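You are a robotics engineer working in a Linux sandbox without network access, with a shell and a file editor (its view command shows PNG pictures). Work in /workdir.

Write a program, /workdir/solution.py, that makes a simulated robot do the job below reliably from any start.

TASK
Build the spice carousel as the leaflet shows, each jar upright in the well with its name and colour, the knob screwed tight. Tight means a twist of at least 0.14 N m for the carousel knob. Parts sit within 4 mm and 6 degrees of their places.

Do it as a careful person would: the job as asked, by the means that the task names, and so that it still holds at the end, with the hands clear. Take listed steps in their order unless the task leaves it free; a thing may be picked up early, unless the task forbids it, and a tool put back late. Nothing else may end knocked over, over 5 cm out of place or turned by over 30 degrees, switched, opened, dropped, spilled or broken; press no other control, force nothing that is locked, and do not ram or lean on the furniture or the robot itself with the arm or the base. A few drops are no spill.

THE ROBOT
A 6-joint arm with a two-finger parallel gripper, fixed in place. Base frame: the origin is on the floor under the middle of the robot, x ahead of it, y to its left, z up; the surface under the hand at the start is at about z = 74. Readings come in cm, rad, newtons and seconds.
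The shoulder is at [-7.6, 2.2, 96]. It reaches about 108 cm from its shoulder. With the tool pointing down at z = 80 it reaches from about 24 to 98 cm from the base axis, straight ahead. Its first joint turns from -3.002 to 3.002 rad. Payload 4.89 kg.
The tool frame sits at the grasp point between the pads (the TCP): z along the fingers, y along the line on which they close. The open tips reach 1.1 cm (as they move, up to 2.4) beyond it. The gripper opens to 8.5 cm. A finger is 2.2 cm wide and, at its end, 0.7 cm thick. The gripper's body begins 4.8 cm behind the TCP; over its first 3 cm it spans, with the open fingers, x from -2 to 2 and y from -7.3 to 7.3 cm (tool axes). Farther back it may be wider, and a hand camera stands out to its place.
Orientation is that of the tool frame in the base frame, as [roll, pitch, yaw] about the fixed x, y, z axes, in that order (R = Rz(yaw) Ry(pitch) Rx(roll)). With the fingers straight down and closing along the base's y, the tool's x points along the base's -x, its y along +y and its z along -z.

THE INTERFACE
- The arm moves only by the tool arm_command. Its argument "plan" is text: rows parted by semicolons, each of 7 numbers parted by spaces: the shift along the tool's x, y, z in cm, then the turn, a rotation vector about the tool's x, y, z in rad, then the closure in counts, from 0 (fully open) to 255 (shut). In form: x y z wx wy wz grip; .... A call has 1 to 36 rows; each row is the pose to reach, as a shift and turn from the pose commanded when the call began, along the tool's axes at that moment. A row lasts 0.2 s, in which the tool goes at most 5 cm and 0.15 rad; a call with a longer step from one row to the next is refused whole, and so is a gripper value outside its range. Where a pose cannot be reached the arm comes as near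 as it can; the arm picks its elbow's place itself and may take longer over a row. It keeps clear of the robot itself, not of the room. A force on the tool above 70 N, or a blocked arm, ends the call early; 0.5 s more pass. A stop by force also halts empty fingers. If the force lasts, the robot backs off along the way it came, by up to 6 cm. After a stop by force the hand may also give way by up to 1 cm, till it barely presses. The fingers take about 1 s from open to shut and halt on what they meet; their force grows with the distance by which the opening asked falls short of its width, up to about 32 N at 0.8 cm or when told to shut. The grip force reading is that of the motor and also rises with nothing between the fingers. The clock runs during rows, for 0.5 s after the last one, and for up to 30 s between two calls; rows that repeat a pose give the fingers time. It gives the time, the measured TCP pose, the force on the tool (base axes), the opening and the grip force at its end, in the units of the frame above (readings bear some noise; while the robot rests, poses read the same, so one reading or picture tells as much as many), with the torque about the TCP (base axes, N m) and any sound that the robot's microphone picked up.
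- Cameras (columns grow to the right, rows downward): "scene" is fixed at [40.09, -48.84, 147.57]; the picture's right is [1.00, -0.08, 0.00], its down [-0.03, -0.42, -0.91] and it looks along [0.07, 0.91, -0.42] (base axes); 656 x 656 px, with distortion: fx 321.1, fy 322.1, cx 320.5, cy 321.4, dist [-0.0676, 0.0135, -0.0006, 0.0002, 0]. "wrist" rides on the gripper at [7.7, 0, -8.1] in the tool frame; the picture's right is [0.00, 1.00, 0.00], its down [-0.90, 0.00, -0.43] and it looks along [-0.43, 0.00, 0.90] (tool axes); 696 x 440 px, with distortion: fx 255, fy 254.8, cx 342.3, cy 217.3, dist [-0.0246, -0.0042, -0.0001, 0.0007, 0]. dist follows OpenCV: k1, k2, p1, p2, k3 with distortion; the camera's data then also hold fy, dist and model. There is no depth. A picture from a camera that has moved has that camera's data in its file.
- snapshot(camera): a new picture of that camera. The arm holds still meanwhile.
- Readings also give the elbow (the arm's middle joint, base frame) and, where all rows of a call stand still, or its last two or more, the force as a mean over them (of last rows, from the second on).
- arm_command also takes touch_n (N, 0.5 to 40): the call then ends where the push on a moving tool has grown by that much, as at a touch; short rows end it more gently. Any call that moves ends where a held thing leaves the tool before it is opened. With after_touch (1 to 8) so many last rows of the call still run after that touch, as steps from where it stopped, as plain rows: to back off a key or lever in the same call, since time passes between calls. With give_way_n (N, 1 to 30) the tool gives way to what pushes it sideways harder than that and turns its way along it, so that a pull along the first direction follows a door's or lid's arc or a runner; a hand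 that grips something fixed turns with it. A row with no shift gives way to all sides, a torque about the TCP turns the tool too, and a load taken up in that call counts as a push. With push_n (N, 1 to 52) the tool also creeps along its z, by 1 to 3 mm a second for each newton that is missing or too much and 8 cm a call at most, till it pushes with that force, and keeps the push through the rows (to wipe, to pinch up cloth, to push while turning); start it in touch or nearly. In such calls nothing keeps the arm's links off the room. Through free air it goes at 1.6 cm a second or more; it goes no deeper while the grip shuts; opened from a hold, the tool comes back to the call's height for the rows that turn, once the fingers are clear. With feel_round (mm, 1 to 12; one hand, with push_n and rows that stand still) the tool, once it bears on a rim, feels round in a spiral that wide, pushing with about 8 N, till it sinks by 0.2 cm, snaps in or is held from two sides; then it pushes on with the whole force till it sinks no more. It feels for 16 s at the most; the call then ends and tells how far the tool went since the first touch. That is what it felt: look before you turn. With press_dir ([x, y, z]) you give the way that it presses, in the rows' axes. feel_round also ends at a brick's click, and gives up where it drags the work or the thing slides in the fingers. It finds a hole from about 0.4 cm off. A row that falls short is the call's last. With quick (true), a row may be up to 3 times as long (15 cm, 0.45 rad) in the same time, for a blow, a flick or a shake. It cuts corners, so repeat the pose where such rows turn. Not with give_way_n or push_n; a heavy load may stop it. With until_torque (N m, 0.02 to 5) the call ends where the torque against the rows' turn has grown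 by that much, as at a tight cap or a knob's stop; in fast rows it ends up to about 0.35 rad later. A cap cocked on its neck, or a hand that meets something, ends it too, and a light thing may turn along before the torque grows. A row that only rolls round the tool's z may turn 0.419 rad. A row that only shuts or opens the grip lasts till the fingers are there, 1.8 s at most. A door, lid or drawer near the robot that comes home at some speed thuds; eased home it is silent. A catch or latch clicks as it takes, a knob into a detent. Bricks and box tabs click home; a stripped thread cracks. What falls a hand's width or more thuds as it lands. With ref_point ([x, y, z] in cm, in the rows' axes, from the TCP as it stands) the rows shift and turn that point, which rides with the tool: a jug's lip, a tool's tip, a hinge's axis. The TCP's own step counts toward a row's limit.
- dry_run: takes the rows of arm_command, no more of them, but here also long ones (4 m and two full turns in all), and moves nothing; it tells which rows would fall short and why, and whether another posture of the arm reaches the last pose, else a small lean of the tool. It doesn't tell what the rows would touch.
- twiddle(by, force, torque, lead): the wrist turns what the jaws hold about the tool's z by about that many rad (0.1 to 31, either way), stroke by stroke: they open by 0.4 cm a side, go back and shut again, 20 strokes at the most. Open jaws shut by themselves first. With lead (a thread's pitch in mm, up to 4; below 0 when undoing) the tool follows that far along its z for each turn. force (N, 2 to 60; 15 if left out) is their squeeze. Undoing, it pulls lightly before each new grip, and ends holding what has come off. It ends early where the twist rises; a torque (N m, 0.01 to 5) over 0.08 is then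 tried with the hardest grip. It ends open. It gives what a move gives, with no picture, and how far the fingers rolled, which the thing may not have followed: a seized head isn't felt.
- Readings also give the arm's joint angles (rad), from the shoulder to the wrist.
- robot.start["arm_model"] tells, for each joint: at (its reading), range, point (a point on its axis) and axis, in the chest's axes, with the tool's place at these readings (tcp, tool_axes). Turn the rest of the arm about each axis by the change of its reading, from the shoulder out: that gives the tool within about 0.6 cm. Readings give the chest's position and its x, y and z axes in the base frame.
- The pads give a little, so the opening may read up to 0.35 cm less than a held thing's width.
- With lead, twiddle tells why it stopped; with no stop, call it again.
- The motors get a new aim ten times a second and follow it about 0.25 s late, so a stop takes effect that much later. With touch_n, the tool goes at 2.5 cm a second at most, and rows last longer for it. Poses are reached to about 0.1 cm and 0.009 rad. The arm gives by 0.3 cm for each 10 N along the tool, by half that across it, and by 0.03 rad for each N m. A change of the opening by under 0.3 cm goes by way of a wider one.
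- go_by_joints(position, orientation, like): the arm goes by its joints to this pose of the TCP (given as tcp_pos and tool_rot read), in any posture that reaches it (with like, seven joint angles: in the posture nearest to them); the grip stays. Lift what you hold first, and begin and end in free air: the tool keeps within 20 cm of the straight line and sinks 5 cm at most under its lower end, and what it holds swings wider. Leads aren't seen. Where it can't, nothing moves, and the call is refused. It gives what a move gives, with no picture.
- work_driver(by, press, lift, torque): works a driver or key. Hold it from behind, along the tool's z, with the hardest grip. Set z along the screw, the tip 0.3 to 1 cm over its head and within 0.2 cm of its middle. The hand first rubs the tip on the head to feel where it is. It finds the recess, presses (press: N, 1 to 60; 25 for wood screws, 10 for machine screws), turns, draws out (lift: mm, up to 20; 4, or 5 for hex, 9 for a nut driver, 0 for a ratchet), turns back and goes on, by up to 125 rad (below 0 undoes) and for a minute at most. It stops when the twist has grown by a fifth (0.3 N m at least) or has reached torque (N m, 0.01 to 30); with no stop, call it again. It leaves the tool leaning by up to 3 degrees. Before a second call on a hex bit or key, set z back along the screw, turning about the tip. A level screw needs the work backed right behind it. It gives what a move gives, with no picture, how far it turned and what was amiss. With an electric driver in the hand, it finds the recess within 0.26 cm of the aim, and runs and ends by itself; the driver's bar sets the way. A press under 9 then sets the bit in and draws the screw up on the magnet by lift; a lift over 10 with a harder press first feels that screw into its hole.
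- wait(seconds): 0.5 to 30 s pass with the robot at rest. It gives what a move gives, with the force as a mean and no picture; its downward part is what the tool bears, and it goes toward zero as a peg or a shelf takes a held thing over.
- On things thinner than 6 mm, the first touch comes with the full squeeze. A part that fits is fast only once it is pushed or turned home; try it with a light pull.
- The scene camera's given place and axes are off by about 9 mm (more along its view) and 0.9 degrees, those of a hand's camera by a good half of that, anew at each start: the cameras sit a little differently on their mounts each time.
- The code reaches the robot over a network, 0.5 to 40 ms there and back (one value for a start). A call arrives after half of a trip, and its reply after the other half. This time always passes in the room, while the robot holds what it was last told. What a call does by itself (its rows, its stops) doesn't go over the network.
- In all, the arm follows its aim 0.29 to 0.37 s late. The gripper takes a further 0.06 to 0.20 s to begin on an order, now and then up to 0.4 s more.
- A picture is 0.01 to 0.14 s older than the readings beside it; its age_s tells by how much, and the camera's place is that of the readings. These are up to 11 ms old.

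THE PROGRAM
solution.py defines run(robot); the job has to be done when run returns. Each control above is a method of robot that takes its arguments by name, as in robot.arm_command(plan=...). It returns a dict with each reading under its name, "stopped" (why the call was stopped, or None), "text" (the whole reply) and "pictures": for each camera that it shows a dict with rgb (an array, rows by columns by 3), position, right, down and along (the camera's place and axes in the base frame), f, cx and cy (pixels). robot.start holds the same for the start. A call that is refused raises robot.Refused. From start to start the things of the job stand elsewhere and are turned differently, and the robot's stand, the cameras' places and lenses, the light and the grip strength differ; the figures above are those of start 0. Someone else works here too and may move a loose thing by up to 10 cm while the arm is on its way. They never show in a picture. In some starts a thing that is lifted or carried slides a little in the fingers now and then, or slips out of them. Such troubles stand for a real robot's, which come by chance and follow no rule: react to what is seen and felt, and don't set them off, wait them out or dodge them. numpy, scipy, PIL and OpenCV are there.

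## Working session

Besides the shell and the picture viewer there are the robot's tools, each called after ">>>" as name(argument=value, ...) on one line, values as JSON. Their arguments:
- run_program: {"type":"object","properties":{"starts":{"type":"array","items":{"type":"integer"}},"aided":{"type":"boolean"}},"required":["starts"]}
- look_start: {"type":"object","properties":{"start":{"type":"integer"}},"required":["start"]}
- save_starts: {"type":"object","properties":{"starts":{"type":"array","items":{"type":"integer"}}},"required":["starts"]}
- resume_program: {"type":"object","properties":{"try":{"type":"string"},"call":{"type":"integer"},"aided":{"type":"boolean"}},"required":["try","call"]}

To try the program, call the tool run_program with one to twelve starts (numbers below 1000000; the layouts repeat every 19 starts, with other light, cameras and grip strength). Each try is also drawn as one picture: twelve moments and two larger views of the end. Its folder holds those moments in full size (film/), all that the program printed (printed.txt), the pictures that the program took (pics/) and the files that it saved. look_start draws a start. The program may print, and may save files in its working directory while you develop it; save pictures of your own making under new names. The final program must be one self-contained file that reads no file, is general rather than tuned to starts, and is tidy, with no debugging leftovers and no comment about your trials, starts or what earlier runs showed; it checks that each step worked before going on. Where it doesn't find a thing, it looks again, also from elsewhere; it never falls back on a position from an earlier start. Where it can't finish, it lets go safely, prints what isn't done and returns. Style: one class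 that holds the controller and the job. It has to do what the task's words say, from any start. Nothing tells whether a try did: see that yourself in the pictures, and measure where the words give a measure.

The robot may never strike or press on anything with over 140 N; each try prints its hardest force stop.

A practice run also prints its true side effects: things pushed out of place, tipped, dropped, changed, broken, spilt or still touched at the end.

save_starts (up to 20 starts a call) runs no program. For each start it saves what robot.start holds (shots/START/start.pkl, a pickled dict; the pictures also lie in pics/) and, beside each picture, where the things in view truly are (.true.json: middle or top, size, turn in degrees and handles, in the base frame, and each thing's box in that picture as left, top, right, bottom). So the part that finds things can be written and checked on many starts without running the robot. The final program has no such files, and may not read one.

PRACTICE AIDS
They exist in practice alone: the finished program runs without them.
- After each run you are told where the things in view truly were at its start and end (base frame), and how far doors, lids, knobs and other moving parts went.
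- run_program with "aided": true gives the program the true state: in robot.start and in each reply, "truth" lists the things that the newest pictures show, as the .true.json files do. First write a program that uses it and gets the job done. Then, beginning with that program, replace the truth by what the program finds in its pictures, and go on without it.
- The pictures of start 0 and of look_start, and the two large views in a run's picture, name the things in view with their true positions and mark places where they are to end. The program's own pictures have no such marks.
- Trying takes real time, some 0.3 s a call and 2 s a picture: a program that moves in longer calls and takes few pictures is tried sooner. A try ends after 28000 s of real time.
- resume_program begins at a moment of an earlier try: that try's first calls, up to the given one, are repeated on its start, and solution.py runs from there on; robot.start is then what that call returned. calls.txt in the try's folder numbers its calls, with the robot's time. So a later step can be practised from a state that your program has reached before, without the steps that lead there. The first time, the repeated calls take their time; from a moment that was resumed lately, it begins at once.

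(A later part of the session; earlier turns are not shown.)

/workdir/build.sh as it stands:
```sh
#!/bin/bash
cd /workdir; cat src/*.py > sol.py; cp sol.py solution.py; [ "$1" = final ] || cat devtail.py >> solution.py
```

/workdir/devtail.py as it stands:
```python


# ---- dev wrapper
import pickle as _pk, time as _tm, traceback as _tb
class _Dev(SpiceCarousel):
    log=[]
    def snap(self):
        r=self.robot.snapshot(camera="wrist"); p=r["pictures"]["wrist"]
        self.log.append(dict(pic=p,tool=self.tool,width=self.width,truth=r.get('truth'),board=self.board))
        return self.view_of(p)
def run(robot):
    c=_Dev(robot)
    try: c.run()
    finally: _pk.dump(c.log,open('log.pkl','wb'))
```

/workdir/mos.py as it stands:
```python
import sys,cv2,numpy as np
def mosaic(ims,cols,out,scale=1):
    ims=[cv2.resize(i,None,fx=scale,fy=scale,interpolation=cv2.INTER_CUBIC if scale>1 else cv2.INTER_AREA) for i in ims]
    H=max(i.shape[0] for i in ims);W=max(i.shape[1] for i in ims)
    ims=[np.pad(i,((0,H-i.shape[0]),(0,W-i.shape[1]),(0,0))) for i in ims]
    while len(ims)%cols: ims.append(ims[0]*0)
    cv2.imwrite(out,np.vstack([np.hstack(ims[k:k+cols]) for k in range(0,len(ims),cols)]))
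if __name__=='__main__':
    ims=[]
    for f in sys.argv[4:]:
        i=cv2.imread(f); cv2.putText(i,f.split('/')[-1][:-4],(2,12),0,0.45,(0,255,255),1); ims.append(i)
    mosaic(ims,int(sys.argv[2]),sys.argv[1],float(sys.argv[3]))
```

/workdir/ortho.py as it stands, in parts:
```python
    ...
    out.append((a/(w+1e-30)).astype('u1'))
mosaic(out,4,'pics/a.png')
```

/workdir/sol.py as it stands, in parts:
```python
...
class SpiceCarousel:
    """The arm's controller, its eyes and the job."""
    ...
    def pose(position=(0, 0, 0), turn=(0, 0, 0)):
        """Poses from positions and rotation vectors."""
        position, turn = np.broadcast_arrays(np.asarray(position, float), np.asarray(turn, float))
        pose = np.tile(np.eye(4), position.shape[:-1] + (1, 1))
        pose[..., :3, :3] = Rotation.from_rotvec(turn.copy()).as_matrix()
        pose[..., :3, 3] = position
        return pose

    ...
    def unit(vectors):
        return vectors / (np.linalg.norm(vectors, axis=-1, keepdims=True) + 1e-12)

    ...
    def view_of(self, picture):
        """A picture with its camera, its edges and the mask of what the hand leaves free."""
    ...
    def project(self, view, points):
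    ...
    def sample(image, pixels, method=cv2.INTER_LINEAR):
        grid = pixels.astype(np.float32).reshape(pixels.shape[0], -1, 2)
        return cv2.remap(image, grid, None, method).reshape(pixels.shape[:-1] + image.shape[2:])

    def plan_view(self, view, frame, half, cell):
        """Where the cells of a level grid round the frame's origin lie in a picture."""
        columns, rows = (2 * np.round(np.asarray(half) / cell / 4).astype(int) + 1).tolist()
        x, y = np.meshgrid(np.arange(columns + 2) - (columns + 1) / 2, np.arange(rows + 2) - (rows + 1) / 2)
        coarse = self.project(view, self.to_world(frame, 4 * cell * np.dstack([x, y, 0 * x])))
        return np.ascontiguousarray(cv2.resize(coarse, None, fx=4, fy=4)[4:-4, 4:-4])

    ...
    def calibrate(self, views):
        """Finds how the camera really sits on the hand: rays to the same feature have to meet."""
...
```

>>> run_program(starts=[1,2,4,5,6,7,10,11,12,13,16,17], aided=true)

```text
start 1: the program ran to its end; ended at 79 s after 60 calls; force stops 0; side effects: none; picture: runs/008_start1/film.png
truly, at the start (base frame, cm): carousel foot middle [46.1, 51.5, 85.3], turned -1.0 degrees; brass bearing middle [60.1, 39.7, 76.0], turned -86.0 degrees; spacer tube middle [39.8, 40.5, 78.8], turned -35.0 degrees; thyme jar middle [49.7, 63.5, 78.9], turned -132.0 degrees; sage jar middle [76.1, 29.8, 78.9], turned -152.0 degrees; mint jar middle [74.7, 44.9, 78.9], turned -8.0 degrees; rosemary jar middle [60.7, 33.2, 78.9], turned -101.0 degrees; garlic jar middle [85.4, 68.0, 76.0], turned 91.0 degrees; pepper jar middle [39.1, 62.5, 78.9], turned -108.0 degrees; walnut tier middle [22.5, 39.5, 77.4], turned -1.0 degrees; paprika jar middle [68.0, 38.6, 78.9],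 turned -22.0 degrees; cumin jar middle [59.0, 67.4, 78.9], turned 18.0 degrees; turmeric jar middle [67.6, 53.3, 78.9], turned -104.0 degrees; cloves jar middle [59.9, 48.6, 78.9], turned -173.0 degrees; sumac jar middle [68.0, 30.8, 78.9], turned -147.0 degrees; juniper jar middle [73.4, 61.4, 78.9], turned -78.0 degrees
truly, at the end (base frame, cm): carousel foot middle [46.1, 51.5, 85.3], turned -1.0 degrees; brass bearing middle [60.1, 39.7, 76.0], turned -86.0 degrees; spacer tube middle [39.8, 40.5, 78.8], turned -35.0 degrees; thyme jar middle [49.7, 63.5, 78.9], turned -132.0 degrees; sage jar middle [76.1, 29.8, 78.9], turned -152.0 degrees; mint jar middle [74.7, 44.9, 78.9], turned -8.0 degrees; rosemary jar middle [60.7, 33.2, 78.9], turned -101.0 degrees; garlic jar middle [85.4, 68.0, 76.0], turned 91.0 degrees; pepper jar middle [39.1, 62.5, 78.9], turned -108.0 degrees; walnut tier middle [22.5, 39.5, 77.4], turned -1.0 degrees; paprika jar middle [68.0, 38.6, 78.9], turned -22.0 degrees; cumin jar middle [59.0, 67.4, 78.9], turned 18.0 degrees; turmeric jar middle [67.6, 53.3, 78.9], turned -104.0 degrees; cloves jar middle [59.9, 48.6, 78.9], turned -173.0 degrees; sumac jar middle [68.0, 30.8, 78.9], turned -147.0 degrees; juniper jar middle [73.4, 61.4, 78.9], turned -78.0 degrees
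stop the arm fell short

start 2: the program ran to its end; ended at 79 s after 60 calls; force stops 0; side effects: none; picture: runs/008_start2/film.png
truly, at the start (base frame, cm): carousel foot middle [46.3, 56.5, 85.3], turned -1.0 degrees; brass bearing middle [39.3, 33.5, 75.4], turned -70.0 degrees; spacer tube middle [74.3, 40.7, 78.8], turned 61.0 degrees; thyme jar middle [68.4, 34.9, 78.9], turned -128.0 degrees; sage jar middle [67.6, 42.6, 78.9], turned -169.0 degrees; mint jar middle [56.9, 64.5, 78.9], turned 105.0 degrees; rosemary jar middle [76.5, 34.6, 78.9], turned -93.0 degrees; garlic jar middle [48.4, 71.2, 78.9], turned 124.0 degrees; pepper jar middle [68.8, 63.4, 78.9], turned -164.0 degrees; walnut tier middle [22.7, 44.6, 77.4], turned -1.0 degrees; paprika jar middle [35.2, 50.6, 78.9], turned -10.0 degrees; cumin jar middle [59.7, 56.1, 78.9], turned -172.0 degrees; turmeric jar middle [75.0, 58.8, 78.9], turned -2.0 degrees; cloves jar middle [81.2, 68.2, 78.8], turned 48.0 degrees; sumac jar middle [59.0, 42.6, 78.9], turned 178.0 degrees; juniper jar middle [71.5, 49.0, 78.9], turned -79.0 degrees
truly, at the end (base frame, cm): carousel foot middle [46.3, 56.5, 85.3], turned -1.0 degrees; brass bearing middle [39.3, 33.5, 75.4], turned -70.0 degrees; spacer tube middle [74.3, 40.7, 78.8], turned 61.0 degrees; thyme jar middle [68.4, 34.9, 78.9], turned -128.0 degrees; sage jar middle [67.6, 42.6, 78.9], turned -169.0 degrees; mint jar middle [56.9, 64.5, 78.9], turned 105.0 degrees; rosemary jar middle [76.5, 34.6, 78.9], turned -93.0 degrees; garlic jar middle [48.4, 71.2, 78.9], turned 124.0 degrees; pepper jar middle [68.8, 63.4, 78.9], turned -164.0 degrees; walnut tier middle [22.7, 44.6, 77.4], turned -1.0 degrees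; paprika jar middle [35.2, 50.6, 78.9], turned -10.0 degrees; cumin jar middle [59.7, 56.1, 78.9], turned -172.0 degrees; turmeric jar middle [75.0, 58.8, 78.9], turned -2.0 degrees; cloves jar middle [81.2, 68.2, 78.8], turned 48.0 degrees; sumac jar middle [59.0, 42.6, 78.9], turned 178.0 degrees; juniper jar middle [71.5, 49.0, 78.9], turned -79.0 degrees

start 4: the program ran to its end; ended at 78 s after 60 calls; force stops 0; side effects: none; picture: runs/008_start4/film.png
truly, at the start (base frame, cm): carousel foot middle [80.9, 37.2, 85.3], turned 141.0 degrees; brass bearing middle [77.3, 15.6, 76.0], turned -109.0 degrees; spacer tube middle [63.4, 11.2, 78.8], turned 156.0 degrees; thyme jar middle [101.0, 14.4, 78.9], turned 98.0 degrees; sage jar middle [70.1, 21.1, 78.9], turned -60.0 degrees; mint jar middle [97.8, 26.9, 78.9], turned -151.0 degrees; rosemary jar middle [83.5, 22.4, 78.9], turned 112.0 degrees; garlic jar middle [73.8, 2.7, 78.9], turned -53.0 degrees; pepper jar middle [56.5, 17.5, 78.9], turned -112.0 degrees; walnut tier middle [51.1, 33.4, 77.4], turned -45.0 degrees; paprika jar middle [92.7, 21.6, 78.9], turned 60.0 degrees; cumin jar middle [93.8, 4.3, 78.9], turned 128.0 degrees; turmeric jar middle [86.3, -9.5, 78.9], turned -67.0 degrees; cloves jar middle [109.2, 13.2, 77.3], turned -152.0 degrees; sumac jar middle [105.4, 19.7, 78.9], turned 125.0 degrees; juniper jar middle [89.4, 27.2, 78.9], turned -57.0 degrees
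truly, at the end (base frame, cm): carousel foot middle [80.9, 37.2, 85.3], turned 141.0 degrees; brass bearing middle [77.3, 15.6, 76.0], turned -109.0 degrees; spacer tube middle [63.4, 11.2, 78.8], turned 156.0 degrees; thyme jar middle [101.0, 14.4, 78.9], turned 98.0 degrees; sage jar middle [70.1, 21.1, 78.9], turned -60.0 degrees; mint jar middle [97.8, 26.9, 78.9], turned -151.0 degrees; rosemary jar middle [83.5, 22.4, 78.9], turned 112.0 degrees; garlic jar middle [73.8, 2.7, 78.9], turned -53.0 degrees; pepper jar middle [56.5, 17.5, 78.9], turned -112.0 degrees; walnut tier middle [51.1, 33.4, 77.4], turned -45.0 degrees; paprika jar middle [92.7, 21.6, 78.9], turned 60.0 degrees; cumin jar middle [93.8, 4.3, 78.9], turned 128.0 degrees; turmeric jar middle [86.3, -9.5, 78.9], turned -67.0 degrees; cloves jar middle [109.2, 13.2, 77.3], turned -152.0 degrees; sumac jar middle [105.4, 19.7, 78.9], turned 125.0 degrees; juniper jar middle [89.4, 27.2, 78.9], turned -57.0 degrees

start 5: the program ran to its end; ended at 78 s after 60 calls; force stops 0; side effects: none; picture: runs/008_start5/film.png
truly, at the start (base frame, cm): carousel foot middle [46.0, 52.0, 85.3], turned 0.0 degrees; brass bearing middle [57.1, 39.5, 76.0], turned 2.0 degrees; spacer tube middle [49.2, 40.9, 78.8], turned -152.0 degrees; thyme jar middle [67.6, 38.0, 78.9], turned 7.0 degrees; sage jar middle [45.1, 34.4, 78.9], turned 11.0 degrees; mint jar middle [75.9, 61.1, 78.9], turned -69.0 degrees; rosemary jar middle [57.5, 32.9, 78.9], turned -82.0 degrees; garlic jar middle [82.5, 57.2, 77.2], turned -84.0 degrees; pepper jar middle [63.4, 45.6, 78.9], turned -166.0 degrees; walnut tier middle [27.0, 38.2, 77.4], turned 97.0 degrees; paprika jar middle [60.5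, 53.4, 78.9], turned 7.0 degrees; cumin jar middle [84.1, 68.5, 76.0], turned 98.0 degrees; turmeric jar middle [77.4, 42.6, 78.9], turned 125.0 degrees; cloves jar middle [53.2, 63.1, 78.9], turned -31.0 degrees; sumac jar middle [78.9, 32.5, 78.9], turned -57.0 degrees; juniper jar middle [64.5, 62.2, 78.9], turned 87.0 degrees
truly, at the end (base frame, cm): carousel foot middle [46.0, 52.0, 85.3], turned 0.0 degrees; brass bearing middle [57.1, 39.5, 76.0], turned 2.0 degrees; spacer tube middle [49.2, 40.9, 78.8], turned -152.0 degrees; thyme jar middle [67.6, 38.0, 78.9], turned 7.0 degrees; sage jar middle [45.1, 34.4, 78.9], turned 11.0 degrees; mint jar middle [75.9, 61.1, 78.9], turned -69.0 degrees; rosemary jar middle [57.5, 32.9, 78.9], turned -82.0 degrees; garlic jar middle [82.5, 57.2, 77.2], turned -84.0 degrees; pepper jar middle [63.4, 45.6, 78.9], turned -166.0 degrees; walnut tier middle [27.0, 38.2, 77.4], turned 97.0 degrees; paprika jar middle [60.5, 53.4, 78.9], turned 7.0 degrees; cumin jar middle [84.1, 68.5, 76.0], turned 98.0 degrees; turmeric jar middle [77.4, 42.6, 78.9], turned 125.0 degrees; cloves jar middle [53.2, 63.1, 78.9], turned -31.0 degrees; sumac jar middle [78.9, 32.5, 78.9], turned -57.0 degrees; juniper jar middle [64.5, 62.2, 78.9], turned 87.0 degrees

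start 6: the program ran to its end; ended at 80 s after 60 calls; force stops 0; side effects: none; picture: runs/008_start6/film.png
truly, at the start (base frame, cm): carousel foot middle [70.4, 18.3, 85.3], turned -98.0 degrees; brass bearing middle [84.8, 16.2, 75.5], turned 3.0 degrees; spacer tube middle [45.4, 4.5, 78.8], turned 91.0 degrees; thyme jar middle [57.4, -1.5, 78.9], turned 72.0 degrees; sage jar middle [82.6, 25.3, 78.9], turned -49.0 degrees; mint jar middle [60.1, -13.2, 78.9], turned 122.0 degrees; rosemary jar middle [48.0, 20.1, 78.9], turned 64.0 degrees; garlic jar middle [76.9, -3.3, 78.9], turned -5.0 degrees; pepper jar middle [71.6, -17.5, 77.2], turned -172.0 degrees; walnut tier middle [54.8, 42.5, 77.4], turned -90.0 degrees; paprika jar middle [49.2, -5.6, 78.9], turned -55.0 degrees; cumin jar middle [59.0, 4.3, 78.9], turned 178.0 degrees; turmeric jar middle [88.2, -16.0, 76.0], turned 128.0 degrees; cloves jar middle [83.2, -4.0, 78.9], turned 42.0 degrees; sumac jar middle [56.5, 11.9, 78.9], turned -87.0 degrees; juniper jar middle [83.1, 8.0, 78.9], turned -108.0 degrees
truly, at the end (base frame, cm): carousel foot middle [70.4, 18.3, 85.3], turned -98.0 degrees; brass bearing middle [84.8, 16.2, 75.5], turned 3.0 degrees; spacer tube middle [45.4, 4.5, 78.8], turned 91.0 degrees; thyme jar middle [57.4, -1.5, 78.9], turned 72.0 degrees; sage jar middle [82.6, 25.3, 78.9], turned -49.0 degrees; mint jar middle [60.1, -13.2, 78.9], turned 122.0 degrees; rosemary jar middle [48.0, 20.1, 78.9], turned 64.0 degrees; garlic jar middle [76.9, -3.3, 78.9], turned -5.0 degrees; pepper jar middle [71.6, -17.5, 77.2], turned -172.0 degrees; walnut tier middle [54.8, 42.5, 77.4], turned -90.0 degrees; paprika jar middle [49.2, -5.6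, 78.9], turned -55.0 degrees; cumin jar middle [59.0, 4.3, 78.9], turned 178.0 degrees; turmeric jar middle [88.2, -16.0, 76.0], turned 128.0 degrees; cloves jar middle [83.2, -4.0, 78.9], turned 42.0 degrees; sumac jar middle [56.5, 11.9, 78.9], turned -87.0 degrees; juniper jar middle [83.1, 8.0, 78.9], turned -108.0 degrees

start 7: the program ran to its end; ended at 76 s after 60 calls; force stops 0; side effects: none; picture: runs/008_start7/film.png
truly, at the start (base frame, cm): carousel foot middle [42.0, 59.3, 85.3], turned -85.0 degrees; brass bearing middle [35.3, 29.1, 75.4], turned 148.0 degrees; spacer tube middle [55.1, 31.4, 78.8], turned -149.0 degrees; thyme jar middle [74.1, 67.3, 78.9], turned -33.0 degrees; sage jar middle [81.4, 39.2, 78.1], turned 93.0 degrees; mint jar middle [54.2, 60.2, 78.9], turned 166.0 degrees; rosemary jar middle [50.2, 44.6, 78.9], turned -18.0 degrees; garlic jar middle [60.5, 61.1, 78.9], turned 0.0 degrees; pepper jar middle [66.7, 52.3, 78.9], turned 0.0 degrees; walnut tier middle [22.5, 39.8, 77.4], turned 0.0 degrees; paprika jar middle [36.6, 37.0, 78.9], turned 83.0 degrees; cumin jar middle [53.5, 66.6, 78.9], turned -178.0 degrees; turmeric jar middle [73.0, 34.3, 78.9], turned -17.0 degrees; cloves jar middle [57.3, 45.0, 78.9], turned -47.0 degrees; sumac jar middle [73.7, 42.3, 78.9], turned 82.0 degrees; juniper jar middle [66.9, 35.8, 78.9], turned -168.0 degrees
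truly, at the end (base frame, cm): carousel foot middle [42.0, 59.3, 85.3], turned -85.0 degrees; brass bearing middle [35.3, 29.1, 75.4], turned 148.0 degrees; spacer tube middle [55.1, 31.4, 78.8], turned -149.0 degrees; thyme jar middle [74.1, 67.3, 78.9], turned -33.0 degrees; sage jar middle [81.4, 39.2, 78.1], turned 93.0 degrees; mint jar middle [54.2, 60.2, 78.9], turned 166.0 degrees; rosemary jar middle [50.2, 44.6, 78.9], turned -18.0 degrees; garlic jar middle [60.5, 61.1, 78.9], turned 0.0 degrees; pepper jar middle [66.7, 52.3, 78.9], turned 0.0 degrees; walnut tier middle [22.5, 39.8, 77.4], turned 0.0 degrees; paprika jar middle [36.6, 37.0, 78.9], turned 83.0 degrees; cumin jar middle [53.5, 66.6, 78.9], turned -178.0 degrees; turmeric jar middle [73.0, 34.3, 78.9], turned -17.0 degrees; cloves jar middle [57.3, 45.0, 78.9], turned -47.0 degrees; sumac jar middle [73.7, 42.3, 78.9], turned 82.0 degrees; juniper jar middle [66.9, 35.8, 78.9], turned -168.0 degrees
stop the arm fell short

start 10: the program ran to its end; ended at 77 s after 60 calls; force stops 0; side effects: none; picture: runs/008_start10/film.png
truly, at the start (base frame, cm): carousel foot middle [46.4, 48.2, 85.3], turned -70.0 degrees; brass bearing middle [41.1, 32.3, 76.0], turned -70.0 degrees; spacer tube middle [39.8, 62.9, 78.8], turned -35.0 degrees; thyme jar middle [76.4, 38.6, 78.9], turned 150.0 degrees; sage jar middle [72.4, 29.4, 78.9], turned -99.0 degrees; mint jar middle [68.1, 56.0, 78.9], turned -3.0 degrees; rosemary jar middle [66.7, 62.7, 78.9], turned 82.0 degrees; garlic jar middle [74.0, 62.9, 78.9], turned -20.0 degrees; pepper jar middle [66.6, 27.3, 78.9], turned 175.0 degrees; walnut tier middle [27.5, 34.8, 77.4], turned 0.0 degrees; paprika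 jar middle [60.9, 48.9, 78.9], turned 28.0 degrees; cumin jar middle [61.4, 55.6, 78.9], turned 90.0 degrees; turmeric jar middle [82.1, 28.6, 78.9], turned -2.0 degrees; cloves jar middle [57.3, 27.9, 78.9], turned -115.0 degrees; sumac jar middle [83.6, 42.1, 78.9], turned -62.0 degrees; juniper jar middle [83.3, 56.7, 77.3], turned -87.0 degrees
truly, at the end (base frame, cm): carousel foot middle [46.4, 48.2, 85.3], turned -70.0 degrees; brass bearing middle [41.1, 32.3, 76.0], turned -70.0 degrees; spacer tube middle [39.8, 62.9, 78.8], turned -35.0 degrees; thyme jar middle [76.4, 38.6, 78.9], turned 150.0 degrees; sage jar middle [72.4, 29.4, 78.9], turned -99.0 degrees; mint jar middle [68.1, 56.0, 78.9], turned -3.0 degrees; rosemary jar middle [66.7, 62.7, 78.9], turned 82.0 degrees; garlic jar middle [74.0, 62.9, 78.9], turned -20.0 degrees; pepper jar middle [66.6, 27.3, 78.9], turned 175.0 degrees; walnut tier middle [27.5, 34.8, 77.4], turned 0.0 degrees; paprika jar middle [60.9, 48.9, 78.9], turned 28.0 degrees; cumin jar middle [61.4, 55.6, 78.9], turned 90.0 degrees; turmeric jar middle [82.1, 28.6, 78.9], turned -2.0 degrees; cloves jar middle [57.3, 27.9, 78.9], turned -115.0 degrees; sumac jar middle [83.6, 42.1, 78.9], turned -62.0 degrees; juniper jar middle [83.3, 56.7, 77.3], turned -87.0 degrees

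start 11: the program ran to its end; ended at 77 s after 60 calls; force stops 0; side effects: none; picture: runs/008_start11/film.png
truly, at the start (base frame, cm): carousel foot middle [69.5, -35.1, 85.3], turned 180.0 degrees; brass bearing middle [42.6, -25.2, 76.0], turned 114.0 degrees; spacer tube middle [64.3, -48.5, 78.8], turned -44.0 degrees; thyme jar middle [41.0, -74.9, 76.0], turned -10.0 degrees; sage jar middle [55.5, -28.9, 78.9], turned -25.0 degrees; mint jar middle [55.7, -64.7, 78.9], turned -97.0 degrees; rosemary jar middle [67.2, -56.9, 78.9], turned 172.0 degrees; garlic jar middle [78.2, -56.3, 78.9], turned 78.0 degrees; pepper jar middle [55.7, -50.5, 78.9], turned -97.0 degrees; walnut tier middle [49.8, -12.5, 77.4], turned -90.0 degrees; paprika jar middle [52.7, -57.1, 78.9], turned 51.0 degrees; cumin jar middle [80.8, -68.6, 76.0], turned -179.0 degrees; turmeric jar middle [48.9, -48.2, 78.9], turned 121.0 degrees; cloves jar middle [72.4, -46.7, 78.9], turned -30.0 degrees; sumac jar middle [51.0, -40.0, 78.9], turned 69.0 degrees; juniper jar middle [72.0, -68.0, 77.3], turned 0.0 degrees
truly, at the end (base frame, cm): carousel foot middle [69.5, -35.1, 85.3], turned 180.0 degrees; brass bearing middle [42.6, -25.2, 76.0], turned 114.0 degrees; spacer tube middle [64.3, -48.5, 78.8], turned -44.0 degrees; thyme jar middle [41.0, -74.9, 76.0], turned -10.0 degrees; sage jar middle [55.5, -28.9, 78.9], turned -25.0 degrees; mint jar middle [55.7, -64.7, 78.9], turned -97.0 degrees; rosemary jar middle [67.2, -56.9, 78.9], turned 172.0 degrees; garlic jar middle [78.2, -56.3, 78.9], turned 78.0 degrees; pepper jar middle [55.7, -50.5, 78.9], turned -97.0 degrees; walnut tier middle [49.8, -12.5, 77.4], turned -90.0 degrees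; paprika jar middle [52.7, -57.1, 78.9], turned 51.0 degrees; cumin jar middle [80.8, -68.6, 76.0], turned -179.0 degrees; turmeric jar middle [48.9, -48.2, 78.9], turned 121.0 degrees; cloves jar middle [72.4, -46.7, 78.9], turned -30.0 degrees; sumac jar middle [51.0, -40.0, 78.9], turned 69.0 degrees; juniper jar middle [72.0, -68.0, 77.3], turned 0.0 degrees

start 12: the program ran to its end; ended at 73 s after 60 calls; force stops 0; side effects: none; picture: runs/008_start12/film.png
truly, at the start (base frame, cm): carousel foot middle [49.8, 48.1, 85.3], turned 4.0 degrees; brass bearing middle [58.3, 23.8, 75.4], turned -59.0 degrees; spacer tube middle [40.6, 36.0, 78.8], turned 172.0 degrees; thyme jar middle [67.1, 36.4, 78.9], turned 3.0 degrees; sage jar middle [59.7, 34.2, 78.9], turned -75.0 degrees; mint jar middle [78.4, 39.5, 78.9], turned 7.0 degrees; rosemary jar middle [44.3, 26.3, 78.9], turned 9.0 degrees; garlic jar middle [43.2, 60.2, 78.9], turned -135.0 degrees; pepper jar middle [71.7, 42.4, 78.9], turned -105.0 degrees; walnut tier middle [22.5, 34.8, 77.4], turned 0.0 degrees; paprika jar middle [55.6, 63.6, 78.9], turned 90.0 degrees; cumin jar middle [72.9, 62.1, 78.9], turned -86.0 degrees; turmeric jar middle [72.9, 25.7, 78.9], turned 140.0 degrees; cloves jar middle [78.8, 48.3, 78.9], turned -82.0 degrees; sumac jar middle [77.2, 32.5, 78.9], turned 75.0 degrees; juniper jar middle [66.4, 62.1, 78.9], turned -47.0 degrees
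truly, at the end (base frame, cm): carousel foot middle [49.8, 48.1, 85.3], turned 4.0 degrees; brass bearing middle [58.3, 23.8, 75.4], turned -59.0 degrees; spacer tube middle [40.6, 36.0, 78.8], turned 172.0 degrees; thyme jar middle [67.1, 36.4, 78.9], turned 3.0 degrees; sage jar middle [59.7, 34.2, 78.9], turned -75.0 degrees; mint jar middle [78.4, 39.5, 78.9], turned 7.0 degrees; rosemary jar middle [44.3, 26.3, 78.9], turned 9.0 degrees; garlic jar middle [43.2, 60.2, 78.9], turned -135.0 degrees; pepper jar middle [71.7, 42.4, 78.9], turned -105.0 degrees; walnut tier middle [22.5, 34.8, 77.4], turned 0.0 degrees; paprika jar middle [55.6, 63.6, 78.9], turned 90.0 degrees; cumin jar middle [72.9, 62.1, 78.9], turned -86.0 degrees; turmeric jar middle [72.9, 25.7, 78.9], turned 140.0 degrees; cloves jar middle [78.8, 48.3, 78.9], turned -82.0 degrees; sumac jar middle [77.2, 32.5, 78.9], turned 75.0 degrees; juniper jar middle [66.4, 62.1, 78.9], turned -47.0 degrees
stop the arm fell short

start 13: the program ran to its end; ended at 77 s after 60 calls; force stops 0; side effects: none; picture: runs/008_start13/film.png
truly, at the start (base frame, cm): carousel foot middle [51.0, 47.0, 85.3], turned 0.0 degrees; brass bearing middle [39.3, 31.9, 76.0], turned -3.0 degrees; spacer tube middle [50.6, 35.1, 78.8], turned 85.0 degrees; thyme jar middle [71.8, 47.8, 78.9], turned 129.0 degrees; sage jar middle [81.0, 26.4, 78.9], turned 136.0 degrees; mint jar middle [75.2, 40.6, 78.9], turned 23.0 degrees; rosemary jar middle [65.5, 33.0, 78.9], turned 7.0 degrees; garlic jar middle [59.7, 25.5, 78.9], turned 169.0 degrees; pepper jar middle [58.1, 58.8, 78.9], turned 28.0 degrees; walnut tier middle [27.5, 34.8, 77.4], turned 0.0 degrees; paprika jar middle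 [63.3, 51.8, 78.9], turned 107.0 degrees; cumin jar middle [87.1, 55.2, 77.3], turned -22.0 degrees; turmeric jar middle [66.7, 26.0, 78.9], turned 6.0 degrees; cloves jar middle [83.1, 44.2, 78.9], turned -155.0 degrees; sumac jar middle [75.6, 58.1, 78.9], turned -59.0 degrees; juniper jar middle [45.2, 60.6, 78.9], turned 81.0 degrees
truly, at the end (base frame, cm): carousel foot middle [51.0, 47.0, 85.3], turned 0.0 degrees; brass bearing middle [39.3, 31.9, 76.0], turned -3.0 degrees; spacer tube middle [50.6, 35.1, 78.8], turned 85.0 degrees; thyme jar middle [71.8, 47.8, 78.9], turned 129.0 degrees; sage jar middle [81.0, 26.4, 78.9], turned 136.0 degrees; mint jar middle [75.2, 40.6, 78.9], turned 23.0 degrees; rosemary jar middle [65.5, 33.0, 78.9], turned 7.0 degrees; garlic jar middle [59.7, 25.5, 78.9], turned 169.0 degrees; pepper jar middle [58.1, 58.8, 78.9], turned 28.0 degrees; walnut tier middle [27.5, 34.8, 77.4], turned 0.0 degrees; paprika jar middle [63.3, 51.8, 78.9], turned 107.0 degrees; cumin jar middle [87.1, 55.2, 77.3], turned -22.0 degrees; turmeric jar middle [66.7, 26.0, 78.9], turned 6.0 degrees; cloves jar middle [83.1, 44.2, 78.9], turned -155.0 degrees; sumac jar middle [75.6, 58.1, 78.9], turned -59.0 degrees; juniper jar middle [45.2, 60.6, 78.9], turned 81.0 degrees

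start 16: the program ran to its end; ended at 78 s after 60 calls; force stops 0; side effects: none; picture: runs/008_start16/film.png
truly, at the start (base frame, cm): carousel foot middle [53.3, 25.0, 85.3], turned -131.0 degrees; brass bearing middle [56.7, 43.0, 76.0], turned 73.0 degrees; spacer tube middle [42.4, 29.8, 78.8], turned 152.0 degrees; thyme jar middle [78.6, 8.6, 78.9], turned 49.0 degrees; sage jar middle [76.3, 15.6, 78.9], turned 63.0 degrees; mint jar middle [73.3, 23.2, 78.9], turned -149.0 degrees; rosemary jar middle [72.1, 43.0, 78.9], turned -147.0 degrees; garlic jar middle [58.8, 12.9, 78.9], turned -156.0 degrees; pepper jar middle [79.7, 31.3, 78.9], turned 51.0 degrees; walnut tier middle [37.0, 40.5, 77.4], turned -45.0 degrees; paprika jar middle [91.9, 12.8, 78.8], turned -111.0 degrees; cumin jar middle [100.9, 16.7, 76.0], turned 53.0 degrees; turmeric jar middle [70.4, -2.2, 78.9], turned -50.0 degrees; cloves jar middle [63.1, 2.5, 78.9], turned -67.0 degrees; sumac jar middle [67.0, 17.5, 78.9], turned 75.0 degrees; juniper jar middle [86.3, 27.3, 78.9], turned 36.0 degrees
truly, at the end (base frame, cm): carousel foot middle [53.3, 25.0, 85.3], turned -131.0 degrees; brass bearing middle [56.7, 43.0, 76.0], turned 73.0 degrees; spacer tube middle [42.4, 29.8, 78.8], turned 152.0 degrees; thyme jar middle [78.6, 8.6, 78.9], turned 49.0 degrees; sage jar middle [76.3, 15.6, 78.9], turned 63.0 degrees; mint jar middle [73.3, 23.2, 78.9], turned -149.0 degrees; rosemary jar middle [72.1, 43.0, 78.9], turned -147.0 degrees; garlic jar middle [58.8, 12.9, 78.9], turned -156.0 degrees; pepper jar middle [79.7, 31.3, 78.9], turned 51.0 degrees; walnut tier middle [37.0, 40.5, 77.4], turned -45.0 degrees; paprika jar middle [91.9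, 12.8, 78.8], turned -111.0 degrees; cumin jar middle [100.9, 16.7, 76.0], turned 53.0 degrees; turmeric jar middle [70.4, -2.2, 78.9], turned -50.0 degrees; cloves jar middle [63.1, 2.5, 78.9], turned -67.0 degrees; sumac jar middle [67.0, 17.5, 78.9], turned 75.0 degrees; juniper jar middle [86.3, 27.3, 78.9], turned 36.0 degrees

start 17: the program ran to its end; ended at 72 s after 60 calls; force stops 0; side effects: none; picture: runs/008_start17/film.png
truly, at the start (base frame, cm): carousel foot middle [60.6, -20.4, 85.3], turned 145.0 degrees; brass bearing middle [36.5, -14.0, 76.0], turned -61.0 degrees; spacer tube middle [45.1, -43.7, 78.8], turned 15.0 degrees; thyme jar middle [42.7, -26.9, 78.9], turned 168.0 degrees; sage jar middle [73.2, -48.6, 78.9], turned 11.0 degrees; mint jar middle [86.5, -60.5, 76.0], turned 150.0 degrees; rosemary jar middle [46.3, -38.4, 78.9], turned -107.0 degrees; garlic jar middle [66.1, -35.5, 78.9], turned -90.0 degrees; pepper jar middle [35.8, -40.2, 78.9], turned 156.0 degrees; walnut tier middle [44.8, 2.5, 77.4], turned -90.0 degrees; paprika jar middle [55.8, -37.3, 78.9], turned 74.0 degrees; cumin jar middle [65.5, -51.7, 78.9], turned -26.0 degrees; turmeric jar middle [40.5, -53.0, 78.9], turned 116.0 degrees; cloves jar middle [49.7, -51.4, 78.9], turned -118.0 degrees; sumac jar middle [66.7, -43.7, 78.9], turned 1.0 degrees; juniper jar middle [73.3, -33.9, 78.9], turned -14.0 degrees
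truly, at the end (base frame, cm): carousel foot middle [60.6, -20.4, 85.3], turned 145.0 degrees; brass bearing middle [36.5, -14.0, 76.0], turned -61.0 degrees; spacer tube middle [45.1, -43.7, 78.8], turned 15.0 degrees; thyme jar middle [42.7, -26.9, 78.9], turned 168.0 degrees; sage jar middle [73.2, -48.6, 78.9], turned 11.0 degrees; mint jar middle [86.5, -60.5, 76.0], turned 150.0 degrees; rosemary jar middle [46.3, -38.4, 78.9], turned -107.0 degrees; garlic jar middle [66.1, -35.5, 78.9], turned -90.0 degrees; pepper jar middle [35.8, -40.2, 78.9], turned 156.0 degrees; walnut tier middle [44.8, 2.5, 77.4], turned -90.0 degrees; paprika jar middle [55.8, -37.3, 78.9], turned 74.0 degrees; cumin jar middle [65.5, -51.7, 78.9], turned -26.0 degrees; turmeric jar middle [40.5, -53.0, 78.9], turned 116.0 degrees; cloves jar middle [49.7, -51.4, 78.9], turned -118.0 degrees; sumac jar middle [66.7, -43.7, 78.9], turned 1.0 degrees; juniper jar middle [73.3, -33.9, 78.9], turned -14.0 degrees
```

```bash
cd /workdir
cat > off.py <<'E'
from sol import *
import sol,pickle,time,os,sys
from mos import mosaic
np.set_printoptions(precision=2,suppress=True,linewidth=170)
def load(run,a=7,b=30):
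    L=pickle.load(open(f'runs/{run}/log.pkl','rb'))
    c=SpiceCarousel(Record(start=pickle.load(open('shots/1/start.pkl','rb'))))
    f=f'runs/{run}/mount.npy'
    if os.path.exists(f): c.mount=np.load(f)
    if 'mount' in L[-1]: c.mount=L[-1]['mount']
    V=[view(c,e) for e in L[a:b]];T={}
    for e in L[max(a-7,0):b]:
        for t in e['truth'] or []: T[t['name']]=t
    c.board=L[-1]['board']
    if np.allclose(c.mount,np.eye(4)): c.calibrate(V);np.save(f,c.mount)
    c.L=L
    return c,V,T
def view(c,e):
    c.tool,c.width=e['tool'],e['width'];return c.view_of(e['pic'])
def crop(c,v,p,half=9,cell=.06):
    px=c.plan_view(v,c.pose(p),(half,half),cell);return np.ascontiguousarray(c.sample(v.rgb,px,cv2.INTER_CUBIC)[::-1,:,::-1])
S=(1,2,4,5,6,7,10,11,12,13,16,17)
E
cat > t2.py <<'E'
from off import *
out=[]
for s in S:
    t0=time.time();c,V,T=load(f'008_start{s}');print(s,c.mount[:3,3],round(time.time()-t0,1),len(T),'' if s not in(1,7,12) else np.array([e['tool'][2,3] for e in c.L[:7]]))
    for n,t in T.items():
        if t['tilt']>5:
            p=np.array(t['centre']);W=[v for v in V if c.sample(v.free,c.project(v,p[None]))[0]>.5]
            v=min(W,key=lambda v:np.linalg.norm(v.pose[:3,3]-p));im=crop(c,v,p);cv2.putText(im,f'{s} {n} {len(W)}',(2,14),0,.5,(0,0,255),1)
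            d=c.unit((c.base-p)[:2]);cv2.arrowedLine(im,(270,270),(int(270+28*d[0]),int(270-28*d[1])),(0,0,255),2);out.append(im)
mosaic(out,6,'pics/a.png')
E
python3 t2.py
```

```text
1 [-0.28  0.19 -1.28] 2.3 16 [126.   125.97 126.03 125.89 126.03 126.11 125.99]
2 [ 0.08  0.13 -0.51] 2.2 16 
4 [0.54 0.53 1.24] 2.2 16 
5 [ 0.74  0.01 -0.14] 2.3 16 
6 [-0.19  0.68  0.21] 2.4 16 
7 [0.08 0.27 0.68] 2.6 16 [125.9  125.98 126.15 126.2  126.09 126.17 125.96]
10 [ 0.01 -0.13  0.37] 2.7 16 
11 [-0.3  -0.85  0.97] 2.7 16 
12 [-0.05 -0.41 -0.65] 2.5 16 [126.08 126.1  126.   125.91 126.22 126.13 126.09]
13 [-0.37  0.51 -0.2 ] 2.6 16 
16 [ 0.16 -0.14 -0.31] 2.5 16 
17 [-0.08  0.06  1.12] 2.3 16 
```

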